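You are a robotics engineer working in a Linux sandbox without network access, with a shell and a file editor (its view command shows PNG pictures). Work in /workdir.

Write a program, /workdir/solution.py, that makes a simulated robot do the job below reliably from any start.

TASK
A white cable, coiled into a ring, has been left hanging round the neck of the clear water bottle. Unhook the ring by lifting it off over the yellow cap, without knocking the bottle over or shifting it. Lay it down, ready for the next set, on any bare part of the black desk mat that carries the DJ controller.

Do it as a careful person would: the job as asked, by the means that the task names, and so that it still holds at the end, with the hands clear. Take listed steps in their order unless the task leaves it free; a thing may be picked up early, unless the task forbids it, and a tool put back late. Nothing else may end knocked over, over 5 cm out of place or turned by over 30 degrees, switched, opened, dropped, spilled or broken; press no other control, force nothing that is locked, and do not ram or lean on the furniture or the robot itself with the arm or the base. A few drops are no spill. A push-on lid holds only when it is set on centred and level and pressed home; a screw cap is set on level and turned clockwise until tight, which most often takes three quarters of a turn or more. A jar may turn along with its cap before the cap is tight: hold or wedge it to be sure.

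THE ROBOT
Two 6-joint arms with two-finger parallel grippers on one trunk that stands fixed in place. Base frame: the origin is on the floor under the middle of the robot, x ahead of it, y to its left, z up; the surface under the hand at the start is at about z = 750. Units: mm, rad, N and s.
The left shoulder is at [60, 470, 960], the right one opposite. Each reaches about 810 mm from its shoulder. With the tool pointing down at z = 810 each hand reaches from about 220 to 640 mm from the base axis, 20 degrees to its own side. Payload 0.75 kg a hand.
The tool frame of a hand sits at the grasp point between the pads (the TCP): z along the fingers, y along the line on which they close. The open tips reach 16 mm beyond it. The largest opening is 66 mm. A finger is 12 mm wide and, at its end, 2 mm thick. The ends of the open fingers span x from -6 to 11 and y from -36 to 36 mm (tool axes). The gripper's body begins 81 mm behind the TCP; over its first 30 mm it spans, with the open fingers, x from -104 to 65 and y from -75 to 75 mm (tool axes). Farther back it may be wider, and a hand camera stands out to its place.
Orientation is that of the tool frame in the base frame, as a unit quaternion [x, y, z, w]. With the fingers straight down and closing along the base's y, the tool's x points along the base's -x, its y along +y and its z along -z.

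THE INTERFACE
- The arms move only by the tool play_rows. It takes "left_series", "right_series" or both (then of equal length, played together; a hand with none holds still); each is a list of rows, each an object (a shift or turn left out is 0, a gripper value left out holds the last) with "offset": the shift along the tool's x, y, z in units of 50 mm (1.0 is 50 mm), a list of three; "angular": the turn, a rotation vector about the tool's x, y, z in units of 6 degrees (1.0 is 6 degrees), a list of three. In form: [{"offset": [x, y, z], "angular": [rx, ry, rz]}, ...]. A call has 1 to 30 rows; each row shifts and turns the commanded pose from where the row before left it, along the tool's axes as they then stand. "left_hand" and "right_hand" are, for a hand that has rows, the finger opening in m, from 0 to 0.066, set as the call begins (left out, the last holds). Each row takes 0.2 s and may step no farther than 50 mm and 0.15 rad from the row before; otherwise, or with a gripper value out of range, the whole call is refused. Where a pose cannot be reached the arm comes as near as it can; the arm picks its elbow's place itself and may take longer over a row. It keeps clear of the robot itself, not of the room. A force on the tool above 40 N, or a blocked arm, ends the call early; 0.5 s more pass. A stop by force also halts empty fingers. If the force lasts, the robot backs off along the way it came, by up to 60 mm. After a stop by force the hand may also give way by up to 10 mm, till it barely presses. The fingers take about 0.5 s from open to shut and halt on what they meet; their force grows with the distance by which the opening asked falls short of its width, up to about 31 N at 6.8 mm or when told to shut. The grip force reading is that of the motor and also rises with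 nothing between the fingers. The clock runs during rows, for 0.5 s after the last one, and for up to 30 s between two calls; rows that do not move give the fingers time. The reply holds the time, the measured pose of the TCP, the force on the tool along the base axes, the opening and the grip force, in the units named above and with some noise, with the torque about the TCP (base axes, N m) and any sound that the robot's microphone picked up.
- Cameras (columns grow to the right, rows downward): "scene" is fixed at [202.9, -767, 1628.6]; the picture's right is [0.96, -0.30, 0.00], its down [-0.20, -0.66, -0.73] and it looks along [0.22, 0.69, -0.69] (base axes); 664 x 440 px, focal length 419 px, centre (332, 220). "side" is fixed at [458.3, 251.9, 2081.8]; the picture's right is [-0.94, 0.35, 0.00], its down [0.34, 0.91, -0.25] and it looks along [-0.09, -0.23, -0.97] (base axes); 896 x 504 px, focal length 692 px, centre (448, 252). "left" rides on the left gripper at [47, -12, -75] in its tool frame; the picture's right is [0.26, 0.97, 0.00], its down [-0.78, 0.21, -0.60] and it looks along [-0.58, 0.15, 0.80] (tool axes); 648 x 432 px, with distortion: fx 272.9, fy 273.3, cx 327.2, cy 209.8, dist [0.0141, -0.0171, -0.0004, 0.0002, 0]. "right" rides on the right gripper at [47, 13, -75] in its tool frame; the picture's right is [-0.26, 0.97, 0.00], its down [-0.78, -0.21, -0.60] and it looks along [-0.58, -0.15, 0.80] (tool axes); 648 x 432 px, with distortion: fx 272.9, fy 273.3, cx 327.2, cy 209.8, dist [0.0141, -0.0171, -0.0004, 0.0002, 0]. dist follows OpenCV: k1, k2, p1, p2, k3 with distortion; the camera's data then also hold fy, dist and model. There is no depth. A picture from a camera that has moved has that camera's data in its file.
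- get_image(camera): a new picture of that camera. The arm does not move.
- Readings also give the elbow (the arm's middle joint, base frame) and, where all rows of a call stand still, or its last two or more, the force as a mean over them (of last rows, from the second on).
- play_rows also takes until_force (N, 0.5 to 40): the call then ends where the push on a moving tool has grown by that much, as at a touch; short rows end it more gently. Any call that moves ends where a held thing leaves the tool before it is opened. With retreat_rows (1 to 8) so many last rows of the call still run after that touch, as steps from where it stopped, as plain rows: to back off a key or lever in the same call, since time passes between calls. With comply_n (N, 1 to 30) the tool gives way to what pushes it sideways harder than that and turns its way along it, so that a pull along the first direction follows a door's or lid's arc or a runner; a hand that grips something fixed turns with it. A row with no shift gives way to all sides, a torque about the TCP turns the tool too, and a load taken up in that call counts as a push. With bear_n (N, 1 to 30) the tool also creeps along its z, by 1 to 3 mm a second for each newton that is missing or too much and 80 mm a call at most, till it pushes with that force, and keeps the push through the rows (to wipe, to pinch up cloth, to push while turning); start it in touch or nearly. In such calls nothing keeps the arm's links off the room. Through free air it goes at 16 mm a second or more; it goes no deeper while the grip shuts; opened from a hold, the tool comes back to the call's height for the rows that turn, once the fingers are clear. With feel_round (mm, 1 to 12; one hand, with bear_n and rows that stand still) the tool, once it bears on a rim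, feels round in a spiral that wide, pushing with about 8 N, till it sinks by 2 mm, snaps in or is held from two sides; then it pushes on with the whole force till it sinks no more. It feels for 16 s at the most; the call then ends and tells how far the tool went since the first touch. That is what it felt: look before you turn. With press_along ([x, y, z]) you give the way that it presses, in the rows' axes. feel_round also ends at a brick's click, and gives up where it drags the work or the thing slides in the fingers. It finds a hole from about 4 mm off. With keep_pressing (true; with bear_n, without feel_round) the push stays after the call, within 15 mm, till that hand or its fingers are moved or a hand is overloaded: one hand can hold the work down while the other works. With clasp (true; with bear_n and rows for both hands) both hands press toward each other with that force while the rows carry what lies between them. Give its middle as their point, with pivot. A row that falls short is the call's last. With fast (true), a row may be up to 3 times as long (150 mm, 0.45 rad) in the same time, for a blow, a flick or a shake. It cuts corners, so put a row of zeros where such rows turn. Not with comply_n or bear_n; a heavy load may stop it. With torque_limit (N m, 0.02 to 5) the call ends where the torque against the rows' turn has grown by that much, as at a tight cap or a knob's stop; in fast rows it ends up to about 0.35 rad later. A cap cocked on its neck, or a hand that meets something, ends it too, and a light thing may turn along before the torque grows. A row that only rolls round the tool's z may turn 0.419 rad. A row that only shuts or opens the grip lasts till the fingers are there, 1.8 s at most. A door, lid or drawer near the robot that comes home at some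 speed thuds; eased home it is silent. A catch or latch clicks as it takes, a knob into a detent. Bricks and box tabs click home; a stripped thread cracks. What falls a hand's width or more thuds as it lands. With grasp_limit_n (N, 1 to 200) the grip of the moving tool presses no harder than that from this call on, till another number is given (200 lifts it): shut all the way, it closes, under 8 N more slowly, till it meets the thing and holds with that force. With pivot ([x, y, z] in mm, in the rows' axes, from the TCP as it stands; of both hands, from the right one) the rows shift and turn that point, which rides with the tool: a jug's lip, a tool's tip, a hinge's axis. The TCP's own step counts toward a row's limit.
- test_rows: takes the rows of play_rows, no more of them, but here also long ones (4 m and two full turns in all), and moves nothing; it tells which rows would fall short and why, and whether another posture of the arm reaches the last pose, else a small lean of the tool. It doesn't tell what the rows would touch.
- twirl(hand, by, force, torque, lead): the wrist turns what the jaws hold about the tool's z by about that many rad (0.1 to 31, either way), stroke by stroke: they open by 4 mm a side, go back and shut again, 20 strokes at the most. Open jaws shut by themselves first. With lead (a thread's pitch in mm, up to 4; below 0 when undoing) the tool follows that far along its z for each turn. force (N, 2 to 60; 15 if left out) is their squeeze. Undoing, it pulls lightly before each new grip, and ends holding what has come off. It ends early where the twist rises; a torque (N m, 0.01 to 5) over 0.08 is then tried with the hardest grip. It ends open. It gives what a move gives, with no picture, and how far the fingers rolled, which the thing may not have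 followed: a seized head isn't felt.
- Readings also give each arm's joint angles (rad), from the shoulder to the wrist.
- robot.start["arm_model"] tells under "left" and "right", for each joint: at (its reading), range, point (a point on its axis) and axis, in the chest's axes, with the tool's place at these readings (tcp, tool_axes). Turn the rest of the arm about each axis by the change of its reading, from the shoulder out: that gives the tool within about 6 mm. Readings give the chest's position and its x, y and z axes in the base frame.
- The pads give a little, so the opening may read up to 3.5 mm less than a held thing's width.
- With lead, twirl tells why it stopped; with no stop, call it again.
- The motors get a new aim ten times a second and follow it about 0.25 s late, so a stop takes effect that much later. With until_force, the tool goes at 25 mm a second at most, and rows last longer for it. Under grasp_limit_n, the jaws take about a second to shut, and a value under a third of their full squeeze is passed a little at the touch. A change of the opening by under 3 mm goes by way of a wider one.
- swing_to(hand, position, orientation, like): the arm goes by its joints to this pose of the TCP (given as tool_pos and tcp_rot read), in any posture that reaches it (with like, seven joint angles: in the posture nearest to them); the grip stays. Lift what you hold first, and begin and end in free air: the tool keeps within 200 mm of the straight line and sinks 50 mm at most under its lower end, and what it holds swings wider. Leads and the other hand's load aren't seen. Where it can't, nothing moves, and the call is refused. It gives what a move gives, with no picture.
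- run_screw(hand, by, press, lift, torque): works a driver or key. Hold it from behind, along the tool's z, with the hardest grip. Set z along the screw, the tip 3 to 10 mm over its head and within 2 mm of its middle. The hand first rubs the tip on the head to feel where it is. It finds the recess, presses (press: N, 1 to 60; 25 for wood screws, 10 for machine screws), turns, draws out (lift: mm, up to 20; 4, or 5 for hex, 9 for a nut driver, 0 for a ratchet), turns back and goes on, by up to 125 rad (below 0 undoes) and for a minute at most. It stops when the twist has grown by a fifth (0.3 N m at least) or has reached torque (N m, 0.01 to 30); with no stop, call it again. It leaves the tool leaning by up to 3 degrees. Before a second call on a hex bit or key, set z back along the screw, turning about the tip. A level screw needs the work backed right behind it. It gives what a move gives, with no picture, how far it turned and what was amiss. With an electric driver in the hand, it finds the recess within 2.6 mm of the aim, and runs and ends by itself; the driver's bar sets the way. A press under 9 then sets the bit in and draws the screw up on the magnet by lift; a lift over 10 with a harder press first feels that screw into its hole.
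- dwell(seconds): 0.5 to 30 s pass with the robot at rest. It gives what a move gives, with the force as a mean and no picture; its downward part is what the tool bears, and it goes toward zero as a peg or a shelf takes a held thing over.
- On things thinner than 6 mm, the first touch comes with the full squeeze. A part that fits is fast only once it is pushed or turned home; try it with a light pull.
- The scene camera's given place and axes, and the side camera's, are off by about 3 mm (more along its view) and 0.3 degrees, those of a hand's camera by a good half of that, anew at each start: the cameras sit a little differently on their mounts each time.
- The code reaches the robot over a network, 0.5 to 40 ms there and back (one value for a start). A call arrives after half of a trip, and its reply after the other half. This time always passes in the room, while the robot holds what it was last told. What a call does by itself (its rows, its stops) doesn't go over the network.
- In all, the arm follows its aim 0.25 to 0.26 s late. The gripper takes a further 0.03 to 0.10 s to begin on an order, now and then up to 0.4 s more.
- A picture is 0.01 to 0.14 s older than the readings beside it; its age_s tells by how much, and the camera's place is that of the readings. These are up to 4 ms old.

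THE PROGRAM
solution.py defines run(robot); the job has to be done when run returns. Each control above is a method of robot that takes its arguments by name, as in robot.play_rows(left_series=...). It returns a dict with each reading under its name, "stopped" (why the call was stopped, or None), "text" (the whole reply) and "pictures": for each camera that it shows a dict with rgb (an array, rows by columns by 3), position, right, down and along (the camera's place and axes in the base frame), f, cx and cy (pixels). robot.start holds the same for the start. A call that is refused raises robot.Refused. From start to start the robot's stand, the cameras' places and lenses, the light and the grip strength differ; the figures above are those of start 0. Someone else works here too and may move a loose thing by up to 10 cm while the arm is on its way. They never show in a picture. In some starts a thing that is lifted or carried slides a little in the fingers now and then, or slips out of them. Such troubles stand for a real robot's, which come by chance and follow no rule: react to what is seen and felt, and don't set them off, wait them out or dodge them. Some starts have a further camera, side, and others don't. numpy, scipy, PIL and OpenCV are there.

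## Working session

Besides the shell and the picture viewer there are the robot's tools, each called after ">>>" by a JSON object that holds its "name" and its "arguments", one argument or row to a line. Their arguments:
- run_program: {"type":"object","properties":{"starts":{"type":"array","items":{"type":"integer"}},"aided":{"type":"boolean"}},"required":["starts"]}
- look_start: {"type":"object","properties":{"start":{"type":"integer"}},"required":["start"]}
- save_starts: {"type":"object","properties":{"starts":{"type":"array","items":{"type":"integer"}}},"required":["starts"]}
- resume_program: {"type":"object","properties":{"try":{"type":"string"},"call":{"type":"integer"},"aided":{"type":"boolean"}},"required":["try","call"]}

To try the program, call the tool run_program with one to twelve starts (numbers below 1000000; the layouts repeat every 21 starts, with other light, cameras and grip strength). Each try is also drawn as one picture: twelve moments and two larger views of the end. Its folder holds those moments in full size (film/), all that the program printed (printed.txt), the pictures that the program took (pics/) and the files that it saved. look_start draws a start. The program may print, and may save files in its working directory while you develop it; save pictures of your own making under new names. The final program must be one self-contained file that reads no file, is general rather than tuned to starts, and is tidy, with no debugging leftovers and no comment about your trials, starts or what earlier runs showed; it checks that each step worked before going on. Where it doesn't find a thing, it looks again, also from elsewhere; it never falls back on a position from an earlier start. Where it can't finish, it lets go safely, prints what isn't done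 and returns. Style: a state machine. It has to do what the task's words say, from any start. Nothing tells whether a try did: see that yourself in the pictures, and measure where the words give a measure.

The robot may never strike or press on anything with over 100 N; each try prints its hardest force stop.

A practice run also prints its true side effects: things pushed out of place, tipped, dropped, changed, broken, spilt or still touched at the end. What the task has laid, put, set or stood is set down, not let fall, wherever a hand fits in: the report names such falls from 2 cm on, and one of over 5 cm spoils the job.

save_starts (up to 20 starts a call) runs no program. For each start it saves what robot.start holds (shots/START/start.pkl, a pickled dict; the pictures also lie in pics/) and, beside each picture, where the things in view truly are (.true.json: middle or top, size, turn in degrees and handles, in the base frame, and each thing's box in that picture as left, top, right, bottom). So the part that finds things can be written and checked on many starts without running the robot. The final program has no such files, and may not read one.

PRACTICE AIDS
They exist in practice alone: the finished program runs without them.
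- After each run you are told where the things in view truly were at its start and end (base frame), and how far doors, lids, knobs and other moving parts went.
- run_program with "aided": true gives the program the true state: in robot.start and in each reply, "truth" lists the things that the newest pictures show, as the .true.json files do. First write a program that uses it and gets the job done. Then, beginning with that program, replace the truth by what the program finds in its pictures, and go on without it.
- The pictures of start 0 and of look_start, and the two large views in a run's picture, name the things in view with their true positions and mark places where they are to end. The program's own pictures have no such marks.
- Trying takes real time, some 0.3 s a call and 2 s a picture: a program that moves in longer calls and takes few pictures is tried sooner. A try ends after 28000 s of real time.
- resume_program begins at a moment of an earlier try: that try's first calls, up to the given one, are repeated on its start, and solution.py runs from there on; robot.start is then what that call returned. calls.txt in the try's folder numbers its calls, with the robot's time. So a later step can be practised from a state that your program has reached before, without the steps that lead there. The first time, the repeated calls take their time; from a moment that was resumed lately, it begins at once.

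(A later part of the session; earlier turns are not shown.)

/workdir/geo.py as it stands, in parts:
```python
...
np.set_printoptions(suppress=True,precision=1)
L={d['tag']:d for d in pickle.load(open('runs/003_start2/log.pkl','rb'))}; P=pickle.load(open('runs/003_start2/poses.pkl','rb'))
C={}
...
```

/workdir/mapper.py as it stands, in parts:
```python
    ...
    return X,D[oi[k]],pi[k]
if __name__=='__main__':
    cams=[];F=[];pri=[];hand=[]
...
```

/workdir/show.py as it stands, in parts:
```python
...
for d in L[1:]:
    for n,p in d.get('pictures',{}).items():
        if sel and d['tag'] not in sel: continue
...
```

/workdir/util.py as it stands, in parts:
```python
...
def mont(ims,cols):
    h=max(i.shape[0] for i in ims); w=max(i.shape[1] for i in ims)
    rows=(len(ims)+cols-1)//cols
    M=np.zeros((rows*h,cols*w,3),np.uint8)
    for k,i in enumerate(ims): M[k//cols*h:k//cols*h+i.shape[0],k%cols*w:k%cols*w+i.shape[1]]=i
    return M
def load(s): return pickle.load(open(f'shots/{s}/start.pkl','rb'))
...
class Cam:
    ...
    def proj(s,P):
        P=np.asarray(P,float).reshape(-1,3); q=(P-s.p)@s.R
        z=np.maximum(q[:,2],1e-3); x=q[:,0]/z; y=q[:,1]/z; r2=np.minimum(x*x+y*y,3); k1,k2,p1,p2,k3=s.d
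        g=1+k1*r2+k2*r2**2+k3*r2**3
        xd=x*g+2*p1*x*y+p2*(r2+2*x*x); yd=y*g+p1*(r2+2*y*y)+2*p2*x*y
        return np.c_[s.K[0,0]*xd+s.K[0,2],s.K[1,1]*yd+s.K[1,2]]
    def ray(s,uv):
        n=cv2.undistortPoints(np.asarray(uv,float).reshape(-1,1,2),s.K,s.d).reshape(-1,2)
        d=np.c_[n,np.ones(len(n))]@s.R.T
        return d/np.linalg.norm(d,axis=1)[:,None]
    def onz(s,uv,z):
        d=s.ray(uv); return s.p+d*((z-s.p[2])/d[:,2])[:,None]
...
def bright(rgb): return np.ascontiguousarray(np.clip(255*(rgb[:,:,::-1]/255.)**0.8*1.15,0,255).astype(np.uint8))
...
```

View /workdir/m.png

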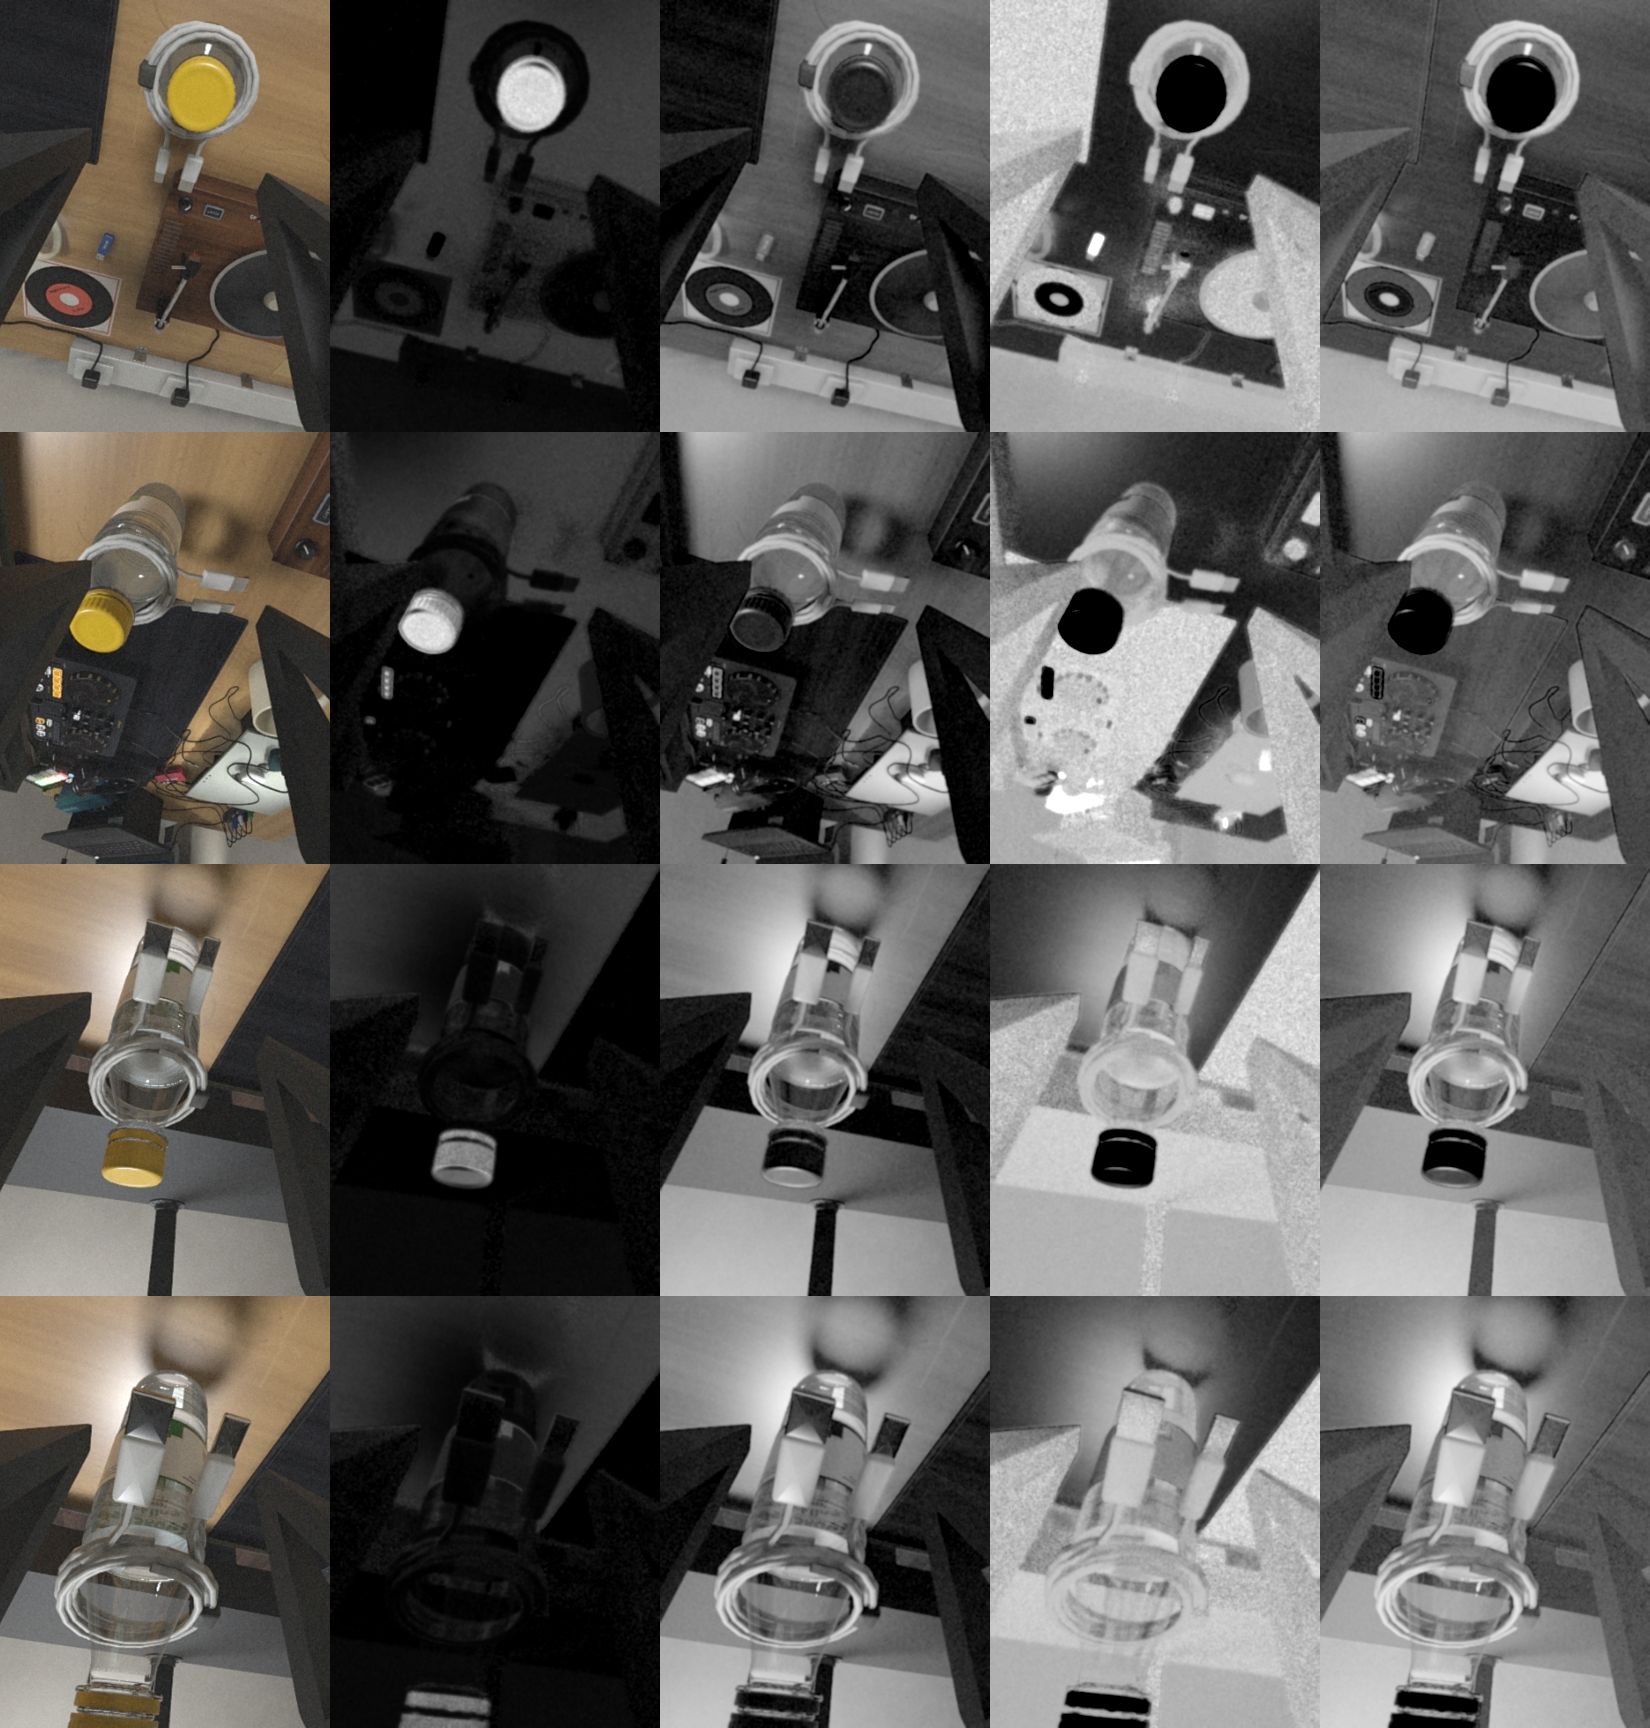

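```bash
cd /workdir; python3 - <<'E'
from util import *
L={d['tag']:d for d in pickle.load(open('runs/003_start2/log.pkl','rb'))}
L.update({d['tag']:d for d in pickle.load(open('runs/004_start2/log.pkl','rb'))})
ims=[]
for k in ['v1','d_left','e_left','l9_left']:
    rgb=L[k]['pictures']['left']['rgb']
    im=np.clip(255*(cv2.GaussianBlur(rgb,(0,0),0.8)[:,:,::-1]/110.)**0.9,0,255).astype(np.uint8)
    im=cv2.resize(im,None,fx=1.5,fy=1.5,interpolation=cv2.INTER_CUBIC)
    for x in range(0,648,50):
        cv2.line(im,(int(x*1.5),0),(int(x*1.5),8),(0,0,255)); cv2.putText(im,str(x),(int(x*1.5),20),0,0.4,(0,0,255))
    for y in range(0,432,50):
        cv2.line(im,(0,int(y*1.5)),(8,int(y*1.5)),(0,0,255)); cv2.putText(im,str(y),(10,int(y*1.5)),0,0.4,(0,0,255))
    ims.append(im)
cv2.imwrite('m.png',mont(ims,2))
ims=[]
for s in range(0,24):
    p=load(s)['pictures']['left']; im=bright(p['rgb'])
    print(s,p['f'],p['cx'],p['cy'],p['rgb'].shape,p['dist'])
    a=np.hstack([im[105:175,205:260],im[150:220,395:450]])
    ims.append(cv2.resize(a,None,fx=3,fy=3,interpolation=cv2.INTER_CUBIC))
cv2.imwrite('m2.png',mont(ims,6))
E
```

```text
0 272.9 327.2 209.8 (432, 648, 3) [ 0.0141 -0.0171 -0.0004  0.0002  0.    ]
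1 272.9 327.2 209.8 (432, 648, 3) [ 0.0141 -0.0171 -0.0004  0.0002  0.    ]
2 272.9 327.2 209.8 (432, 648, 3) [ 0.0141 -0.0171 -0.0004  0.0002  0.    ]
3 272.9 327.2 209.8 (432, 648, 3) [ 0.0141 -0.0171 -0.0004  0.0002  0.    ]
4 272.9 327.2 209.8 (432, 648, 3) [ 0.0141 -0.0171 -0.0004  0.0002  0.    ]
5 272.9 327.2 209.8 (432, 648, 3) [ 0.0141 -0.0171 -0.0004  0.0002  0.    ]
6 272.9 327.2 209.8 (432, 648, 3) [ 0.0141 -0.0171 -0.0004  0.0002  0.    ]
7 272.9 327.2 209.8 (432, 648, 3) [ 0.0141 -0.0171 -0.0004  0.0002  0.    ]
8 272.9 327.2 209.8 (432, 648, 3) [ 0.0141 -0.0171 -0.0004  0.0002  0.    ]
9 272.9 327.2 209.8 (432, 648, 3) [ 0.0141 -0.0171 -0.0004  0.0002  0.    ]
10 272.9 327.2 209.8 (432, 648, 3) [ 0.0141 -0.0171 -0.0004  0.0002  0.    ]
11 272.9 327.2 209.8 (432, 648, 3) [ 0.0141 -0.0171 -0.0004  0.0002  0.    ]
12 272.9 327.2 209.8 (432, 648, 3) [ 0.0141 -0.0171 -0.0004  0.0002  0.    ]
13 272.9 327.2 209.8 (432, 648, 3) [ 0.0141 -0.0171 -0.0004  0.0002  0.    ]
14 272.9 327.2 209.8 (432, 648, 3) [ 0.0141 -0.0171 -0.0004  0.0002  0.    ]
15 272.9 327.2 209.8 (432, 648, 3) [ 0.0141 -0.0171 -0.0004  0.0002  0.    ]
16 272.9 327.2 209.8 (432, 648, 3) [ 0.0141 -0.0171 -0.0004  0.0002  0.    ]
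17 272.9 327.2 209.8 (432, 648, 3) [ 0.0141 -0.0171 -0.0004  0.0002  0.    ]
18 272.9 327.2 209.8 (432, 648, 3) [ 0.0141 -0.0171 -0.0004  0.0002  0.    ]
19 272.9 327.2 209.8 (432, 648, 3) [ 0.0141 -0.0171 -0.0004  0.0002  0.    ]
20 272.9 327.2 209.8 (432, 648, 3) [ 0.0141 -0.0171 -0.0004  0.0002  0.    ]
21 272.9 327.2 209.8 (432, 648, 3) [ 0.0141 -0.0171 -0.0004  0.0002  0.    ]
22 272.9 327.2 209.8 (432, 648, 3) [ 0.0141 -0.0171 -0.0004  0.0002  0.    ]
23 272.9 327.2 209.8 (432, 648, 3) [ 0.0141 -0.0171 -0.0004  0.0002  0.    ]
```

View /workdir/m.png

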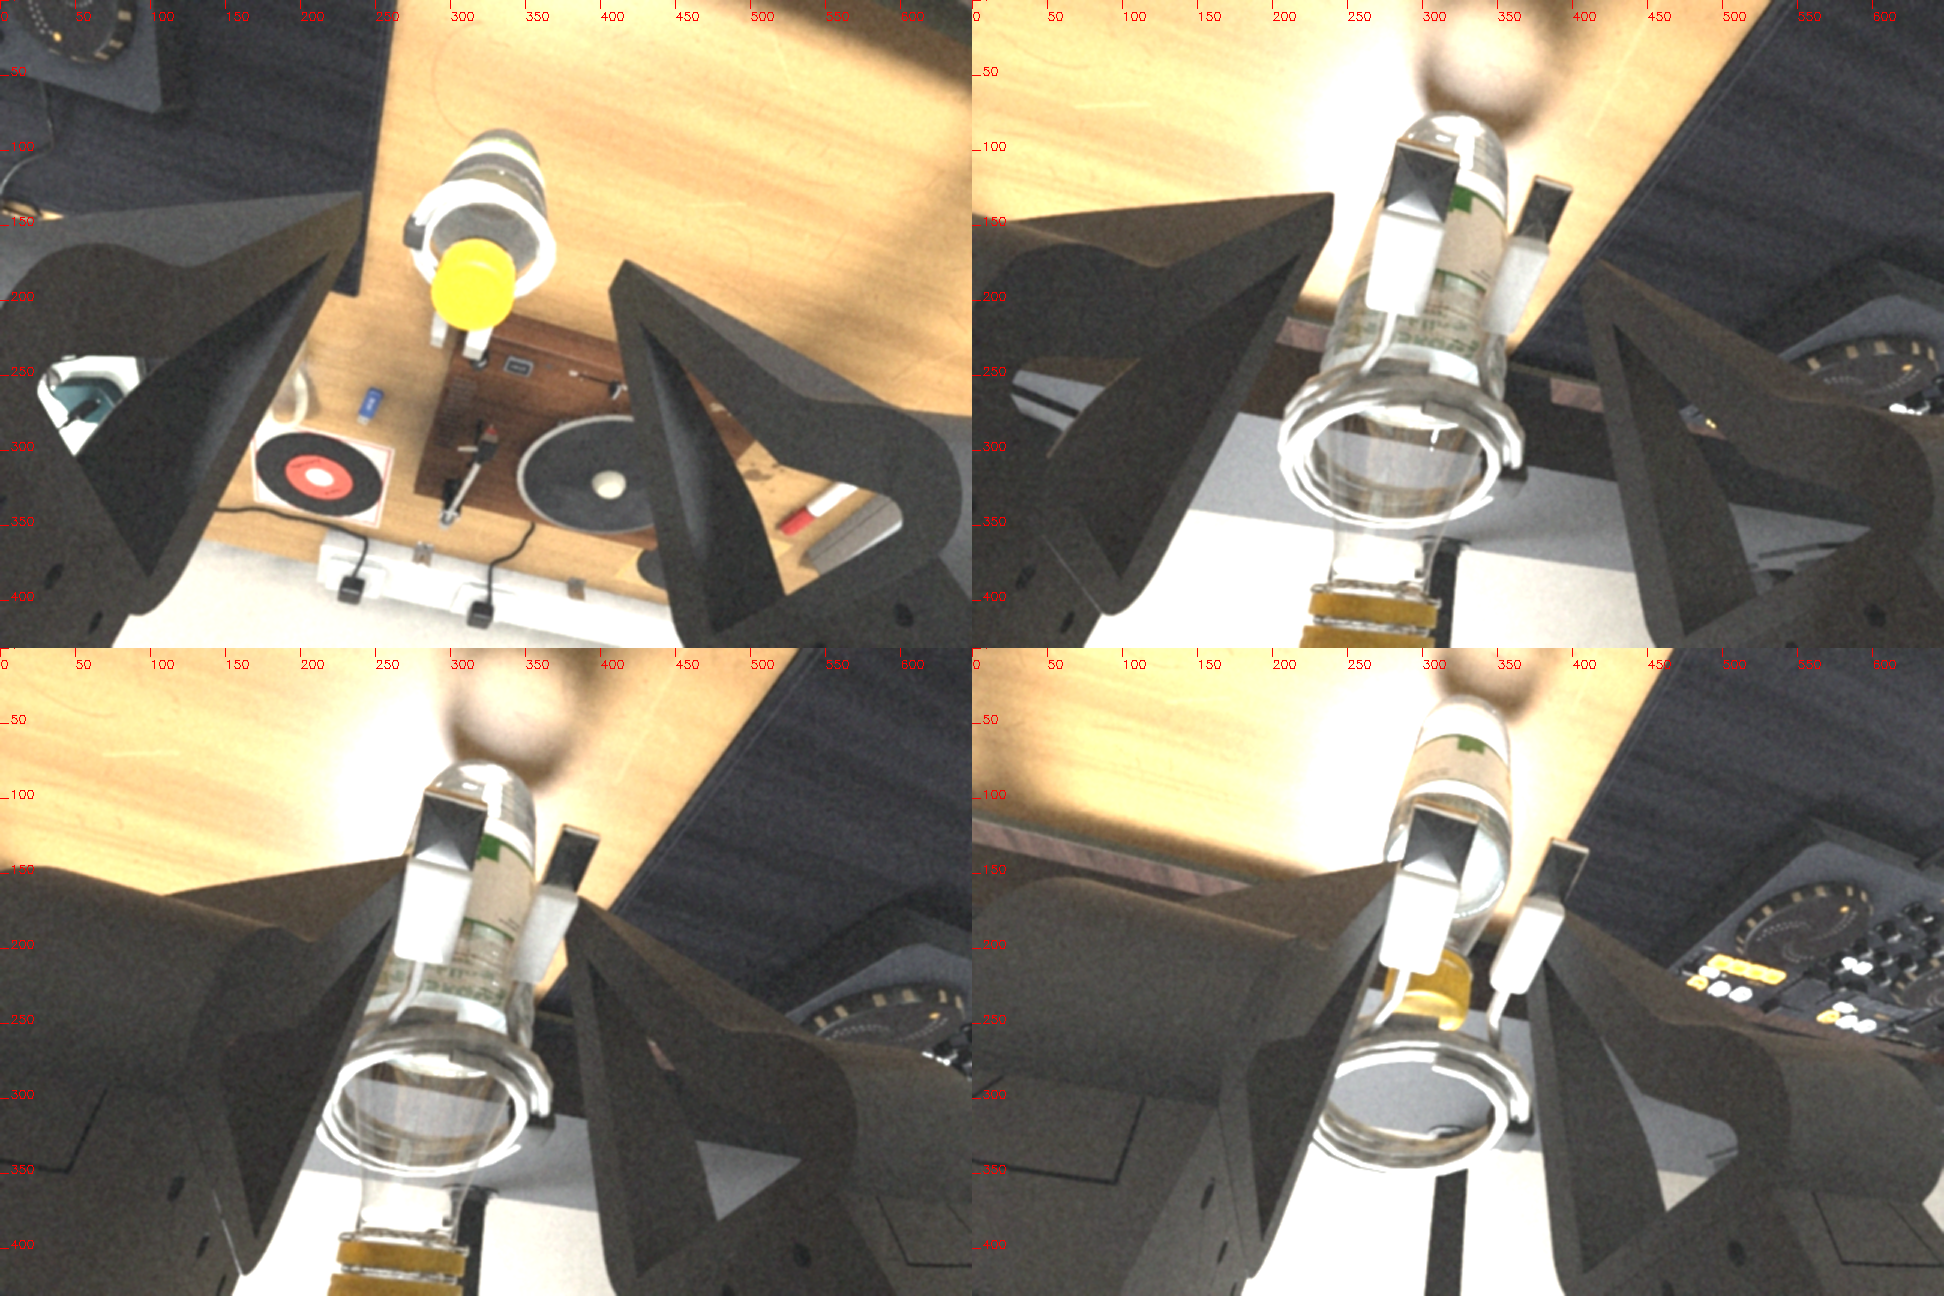

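```bash
cd /workdir; python3 - <<'E'
from util import *
np.set_printoptions(suppress=True,precision=2)
d=load(2); c=Cam(d['pictures']['left']); R=Rot.from_quat(d['left_tcp_rot']).as_matrix()
c.p=R.T@(c.p-d['left_tool_pos']); c.R=R.T@c.R; print(c.p,c.R)
def ony(uv,y):
    r=c.ray([uv])[0]; return c.p+r*(y-c.p[1])/r[1]
for uv in [(240,128),(240,152),(145,340),(113,390),(95,409)]: print(uv,ony(uv,-33))
for uv in [(417,173),(406,194),(430,320),(455,432)]: print(uv,ony(uv,33))
print('w40'); 
for uv in [(270,139),(258,200),(190,370),(163,418)]: print(uv,ony(uv,-20))
for uv in [(386,166),(377,195),(393,330),(408,432)]: print(uv,ony(uv,20))
# stereo of features between openings
def st(uv1,w1,uv2,w2,s):
    from mapper import tri
    p=tri([c.p-[0,s*w1/2,0],c.p-[0,s*w2/2,0]],[c.ray([uv1])[0],c.ray([uv2])[0]]); return p
print(st((95,409),65.9,(163,418),40,-1), st((125,179),65.9,(208,196),40,-1), st((60,163),65.9,(180,186),40,-1))
print(st((548,263),65.9,(492,250),40,1), st((600,270),65.9,(530,258),40,1), st((641,330),65.9,(571,315),40,1))
E
```

```text
[ 46.83 -12.04 -75.24] [[ 0.26 -0.78 -0.57]
 [ 0.97  0.21  0.15]
 [-0.   -0.59  0.8 ]]
(240, 128) [  5.65 -33.    19.87]
(240, 152) [ -5.26 -33.    22.97]
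(145, 340) [-12.76 -33.   -47.45]
(113, 390) [-10.58 -33.   -57.06]
(95, 409) [ -7.76 -33.   -60.68]
(417, 173) [ 7.6  33.   14.56]
(406, 194) [-2.02 33.   14.56]
(430, 320) [-12.56  33.   -32.87]
(455, 432) [-16.36  33.   -56.7 ]
w40
(270, 139) [ 13.5  -20.    -0.64]
(258, 200) [ -2.52 -20.    -8.73]
(190, 370) [  3.05 -20.   -58.03]
(163, 418) [  8.06 -20.   -65.02]
(386, 166) [ 8.28 20.   12.46]
(377, 195) [-2.04 20.    8.83]
(393, 330) [-10.57  20.   -38.78]
(408, 432) [-12.8   20.   -58.36]
[-25.73  -6.94 -55.99] [ 16.92  -4.87 -36.79] [ 25.62  -4.6  -47.36]
[ 18.53   8.39 -37.49] [ 26.     4.46 -46.97] [ 23.09   8.08 -54.46]
```

View /workdir/m2.png

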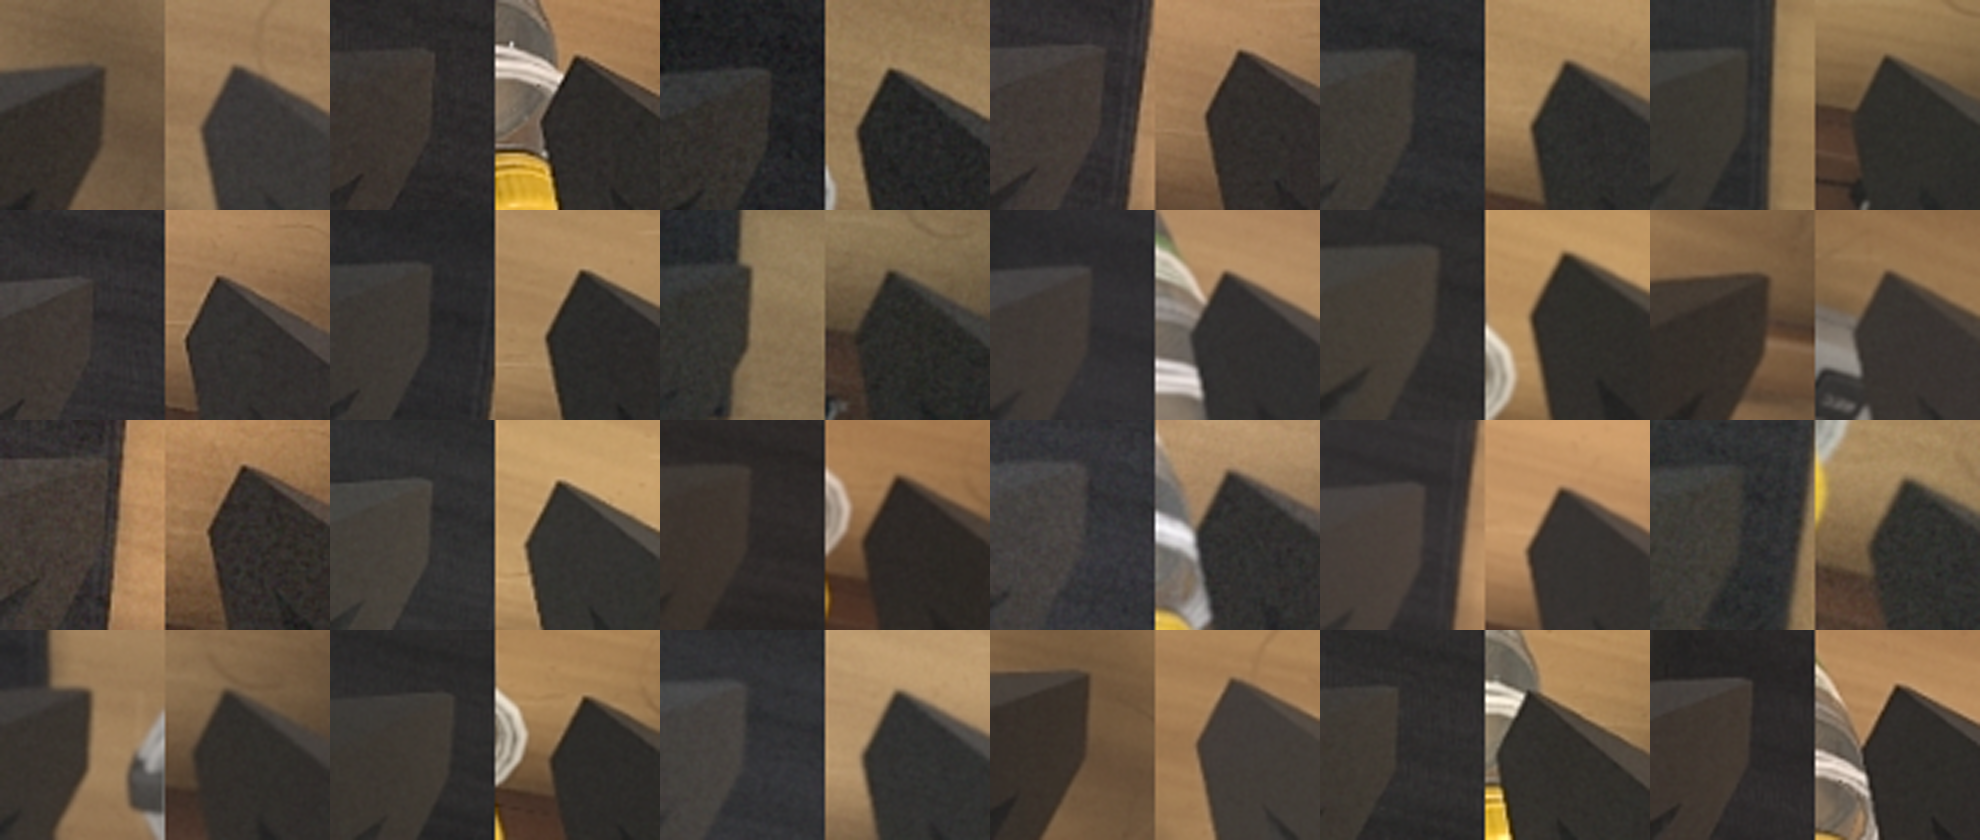

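```bash
cd /workdir; cat > fitshape.py <<'E'
# development tool: joint fit of cap / ring dimensions and camera poses on practice pictures
from mapper import *
np.set_printoptions(suppress=True,precision=2,linewidth=200)
def box(x0,x1,y0,y1,z0,z1): return np.array([(x,y,z) for x in(x0,x1) for y in(y0,y1) for z in(z0,z1)],float)
def rev(prof,a): return np.array([(r*np.cos(t),r*np.sin(t),z) for t in a for r,z in prof])
names='capr caph capc ri ro h c ax0 ax1 ay0 ay1 az0 az1 bx0 bx1 by0 by1 bz0 bz1 at bt'.split()
th0=np.array([15.7,18,1.5, 24,33.5,6,2.5, 53,76,3,17,-9,-2, 53,76,-18,-9,-9,-3, 88,87.])
def shapes(t):
    d=dict(zip(names,t)); r,h,c=t[:3]
    cap=[rev([(r-c,0),(r,-c),(r,-h)],np.linspace(0,2*np.pi,32,endpoint=False))]
    ri,ro,h,c=t[3:7]
    prof=[(ri,-h+c),(ri,h-c),(ri+c,h),(ro-c,h),(ro,h-c),(ro,-h+c),(ro-c,-h),(ri+c,-h)]
    A=np.linspace(0,2*np.pi,25)
    ring=[rev(prof,A[i:i+2]) for i in range(24)]+[box(*t[7:13]),box(*t[13:19])]
    ring+=[box(t[8],t[19],t[9]+1.2,t[10]-1.2,t[11]+1.3,t[12]-1.3),box(t[14],t[20],t[15]+.9,t[16]-.9,t[17]+1.3,t[18]-1.3)]
    return cap,ring
def outline(cam,pieces,block,step=3.):
    H,W=cam.rgb.shape[:2]; own=np.zeros((H,W),np.uint8); I=[];J=[];T=[];N=[];PC=[]; o=0
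    for k,V in enumerate(pieces):
        uv=cam.proj(V); h=cv2.convexHull(uv.astype(np.float32),returnPoints=False).ravel()
        cv2.fillConvexPoly(own,np.round(np.clip(uv[h],-3000,3000)*16).astype(np.int32),1,cv2.LINE_8,4)
        for a,b in zip(h,np.roll(h,-1)):
            d=uv[b]-uv[a]; l=np.linalg.norm(d); m=int(min(l,300)/step+.5)
            for t in (np.arange(m)+.5)/max(m,1): I.append(o+a);J.append(o+b);T.append(t);N.append((d[1]/l,-d[0]/l));PC.append(k)
        o+=len(V)
    I,J,T,N,PC=map(np.array,(I,J,T,N,PC)); V=np.concatenate(pieces)
    uv=cam.proj(V[I]*(1-T[:,None])+V[J]*T[:,None]); q=np.round(uv+2*N).astype(int)
    ok=(q[:,0]>3)&(q[:,0]<W-4)&(q[:,1]>3)&(q[:,1]<H-4); q[~ok]=0
    ok&=(own[q[:,1],q[:,0]]==0)&(block[q[:,1],q[:,0]]==0)
    return I[ok],J[ok],T[ok],N[ok],PC[ok],own
def maps(rgb):
    l=np.log(cv2.GaussianBlur(rgb.astype(np.float32),(0,0),0.7)+10); f=cv2.GaussianBlur(rgb.astype(np.float32),(0,0),0.7)
    return l[...,1]-l[...,2], l[...,2]-1.0*np.maximum(l[...,0]-l[...,2]-.05,0)
def edges(F,uv,N,sig,g0):
    s=np.arange(-12,12.01,.5); P=(uv[:,None]+N[:,None]*s[None,:,None]).astype(np.float32)
    v=cv2.remap(F,P[...,0],P[...,1],cv2.INTER_LINEAR,borderMode=cv2.BORDER_REPLICATE)
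    g=np.maximum(v[:,:-4]-v[:,4:],0)/g0; s=s[2:-2]
    p=g**4*np.exp(-.5*(s/sig)**2); k=p.argmax(1); near=np.abs(s[None]-s[k][:,None])<=2; p=g**4*near
    m=(p*s).sum(1)/(p.sum(1)+1e-9); gk=g[np.arange(len(k)),k]
    return m,gk**2/(1+gk**2)/(1+(m/sig)**2)
if __name__=='__main__':
    L={d['tag']:d for d in pickle.load(open('runs/003_start2/log.pkl','rb'))}; P=pickle.load(open('runs/003_start2/poses.pkl','rb'))
    tags=['v0','v1','v2','v3','v4','v5','v6','v7','v8','v9','v10','v11','v12','v13']; cams=[]
    fm=np.zeros((432,648),np.uint8)
    cv2.fillPoly(fm,[np.array([(0,145),(244,124),(244,154),(110,410),(0,432)]),np.array([(402,194),(417,169),(648,275),(648,432),(451,432)])],1)
    for k in tags:
        c=Cam(L[k]['pictures']['left']); c.p,c.R=P[k][:2]; c.p0=c.p.copy(); c.R0=c.R.copy(); c.F=maps(c.rgb); cams.append(c)
    th=th0.copy(); Rr=Rot.from_euler('ZY',[1,15],degrees=True).as_matrix(); pr=np.array([0.5,-1,912.]); pc=np.array([-1.5,-1,966.])
    nt=len(th); n=nt+9+6*len(cams)
    for it in range(40):
        sig=max(1.5,8*.85**it); H=np.zeros((n,n)); g=np.zeros(n); cap,ring=shapes(th)
        dV=[[(np.concatenate(shapes(th+np.eye(nt)[i])[b])-np.concatenate(shapes(th)[b])) for i in range(nt)] for b in(0,1)]
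        tot=[]
        for ci,c in enumerate(cams):
            block=fm.copy()
            for b,(pieces,R,p) in enumerate(((cap,np.eye(3),pc),(ring,Rr,pr))):
                W=[v@R.T+p for v in pieces]; I,J,T,N,PC,own=outline(c,W,block); block=block|cv2.dilate(own,np.ones((7,7),np.uint8))
                if len(I)==0 or (b==1 and it<6): continue
                V=np.concatenate(W); X=V[I]*(1-T[:,None])+V[J]*T[:,None]; uv=c.proj(X)
                m,w=edges(c.F[b],uv,N,sig,.3 if b==0 else .15)
                if b==1: w=w*np.where(PC<24,.4,1.)
                G=np.stack([((c.proj(X+.1*e)-uv)*N).sum(1)/.1 for e in np.eye(3)],1)
                A=np.zeros((len(X),n))
                if it>12:
                    for i in range(nt): A[:,i]=(((dV[b][i][I]*(1-T[:,None])+dV[b][i][J]*T[:,None])@R.T)*G).sum(1)
                if b==0: A[:,nt:nt+3]=G
                else: A[:,nt+3:nt+6]=G; A[:,nt+6:nt+9]=np.cross(X-pr,G)
                o=nt+9+6*ci; A[:,o:o+3]=-G; A[:,o+3:o+6]=-np.cross(X-c.p,G)
                H+=A.T@(A*w[:,None])/2; g+=A.T@(w*m)/2; tot.append((w*m*m).sum()/w.sum())
            o=nt+9+6*ci
            # table features pin the pose about a far pivot: penalise their image shift, and weakly the position
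            Xs=c.onz(np.array([(u,v) for u in(150,330,500) for v in(30,150,280)],float),770); Xs=Xs[np.linalg.norm(Xs-c.p,axis=1)<900]; Xs=Xs[(Xs-c.p)@c.R[:,2]>0]
            d=np.r_[c.p-c.p0,Rot.from_matrix(c.R@c.R0.T).as_rotvec()]; Q=np.diag([1/9.]*3+[1/.01**2]*3)
            for e2 in np.eye(2):
                G=np.stack([((c.proj(Xs+.1*e)-c.proj(Xs))@e2)/.1 for e in np.eye(3)],1); A=np.c_[-G,-np.cross(Xs-c.p,G)]; Q+=A.T@A/2
            H[o:o+6,o:o+6]+=Q; g[o:o+6]-=Q@d
        H[:nt,:nt]+=np.eye(nt)/4; g[:nt]-=(th-th0)/4
        H[nt:nt+9,nt:nt+9]+=np.diag([.01]*6+[100]*3)
        d=np.linalg.solve(H,g); th+=d[:nt]; pc+=d[nt:nt+3]; pr+=d[nt+3:nt+6]; Rr=Rot.from_rotvec(d[nt+6:nt+9]).as_matrix()@Rr
        for ci,c in enumerate(cams):
            o=nt+9+6*ci; c.p=c.p+d[o:o+3]; c.R=Rot.from_rotvec(d[o+3:o+6]).as_matrix()@c.R
    print(dict(zip(names,th.round(1).tolist())),pc,pr,Rot.from_matrix(Rr).as_euler('ZYX',degrees=True),np.sqrt(tot))
    ims=[]; cap,ring=shapes(th)
    for k,c in zip(tags,cams):
        c0=Cam(L[k]['pictures']['left']); t=np.array([-.6,-5.8,89]); sh=np.array([370,150,0])
        print(k,c.p-c.p0,'tcperr',c.p+c.R@t+sh-c0.p-c0.R@t,np.degrees(Rot.from_matrix(c.R@c0.R.T).as_rotvec()))
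        im=cv2.resize(bright(c.rgb),None,fx=3,fy=3,interpolation=cv2.INTER_CUBIC); block=fm.copy()
        for pieces,R,p in((cap,np.eye(3),pc),(ring,Rr,pr)):
            W=[v@R.T+p for v in pieces]; I,J,T,N,PC,own=outline(c,W,block,2); block=block|own
            V=np.concatenate(W); X=V[I]*(1-T[:,None])+V[J]*T[:,None]
            for u in (c.proj(X)+.5)*3-.5: cv2.circle(im,(int(round(u[0])),int(round(u[1]))),1,(0,0,255),-1)
        uv=c.proj([30,0,915])[0]; x,y=int(uv[0]),int(uv[1]); y=max(y,80)
        if k not in('v10','v12'): ims.append(im[3*y-240:3*y+240,3*x-240:3*x+240])
    cv2.imwrite('m.png',mont(ims,4))
E
python3 fitshape.py
```

```text
{'capr': 15.3, 'caph': 19.6, 'capc': 0.2, 'ri': 26.1, 'ro': 35.8, 'h': 4.3, 'c': 3.5, 'ax0': 52.4, 'ax1': 75.2, 'ay0': 5.1, 'ay1': 18.1, 'az0': -5.7, 'az1': -2.1, 'bx0': 52.3, 'bx1': 76.0, 'by0': -17.2, 'by1': -8.4, 'bz0': -5.3, 'bz1': -4.2, 'at': 88.7, 'bt': 87.4} [ -1.39  -1.64 965.48] [  2.63  -1.88 912.39] [ 1.98 14.52 -0.49] [0.74 1.05 0.68 0.96 0.46 0.86 0.47 0.8  0.52 1.   0.47 0.93 0.52 1.04 0.74 0.83 0.96 1.17 0.42 1.19 1.03 1.11 0.59 0.88 0.36 0.82 0.73 0.85]
v0 [ 0.26  1.26 -0.07] tcperr [-10.5   -4.9    5.88] [-5.01  3.95  1.27]
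v1 [-0.16 -0.53  0.12] tcperr [-9.88 -4.62  5.51] [-5.24  3.59  1.29]
v2 [ 0.61 -0.42  0.88] tcperr [-8.2  -3.29  6.1 ] [-5.62  3.17  0.94]
v3 [1.4  0.38 0.47] tcperr [-7.52 -2.45  5.77] [-5.61  2.85  0.4 ]
v4 [2.08 3.91 0.24] tcperr [-8.08 -2.32  5.58] [-5.84  2.76  1.14]
v5 [-1.7   1.09 -0.19] tcperr [-6.73 -1.27  4.2 ] [-6.32  2.69  1.33]
v6 [-0.1   1.21 -1.09] tcperr [-5.8  -0.43  4.14] [-6.35  2.13  2.11]
v7 [-0.31 -0.5  -0.16] tcperr [-4.14 -0.76  3.37] [-6.29  2.61  0.79]
v8 [-2.34 -1.71  0.1 ] tcperr [-1.74 -0.95  4.68] [-5.8   3.2  -0.14]
v9 [-1.5   0.06  1.35] tcperr [-1.95 -1.29  4.  ] [-6.01  3.42  1.28]
v10 [ 1.29 -2.67 -3.03] tcperr [-2.59 -1.19  4.6 ] [-5.62  3.18  0.08]
v11 [0.48 0.03 0.83] tcperr [-6.37  0.07  5.11] [-6.1   2.95  0.5 ]
v12 [ 0.49 -0.17  0.15] tcperr [-7.85 -3.17  6.62] [-5.63  3.12  0.75]
v13 [ 3.56 -0.61  0.52] tcperr [-6.29 -3.98  5.32] [-5.11  3.52  0.05]
```

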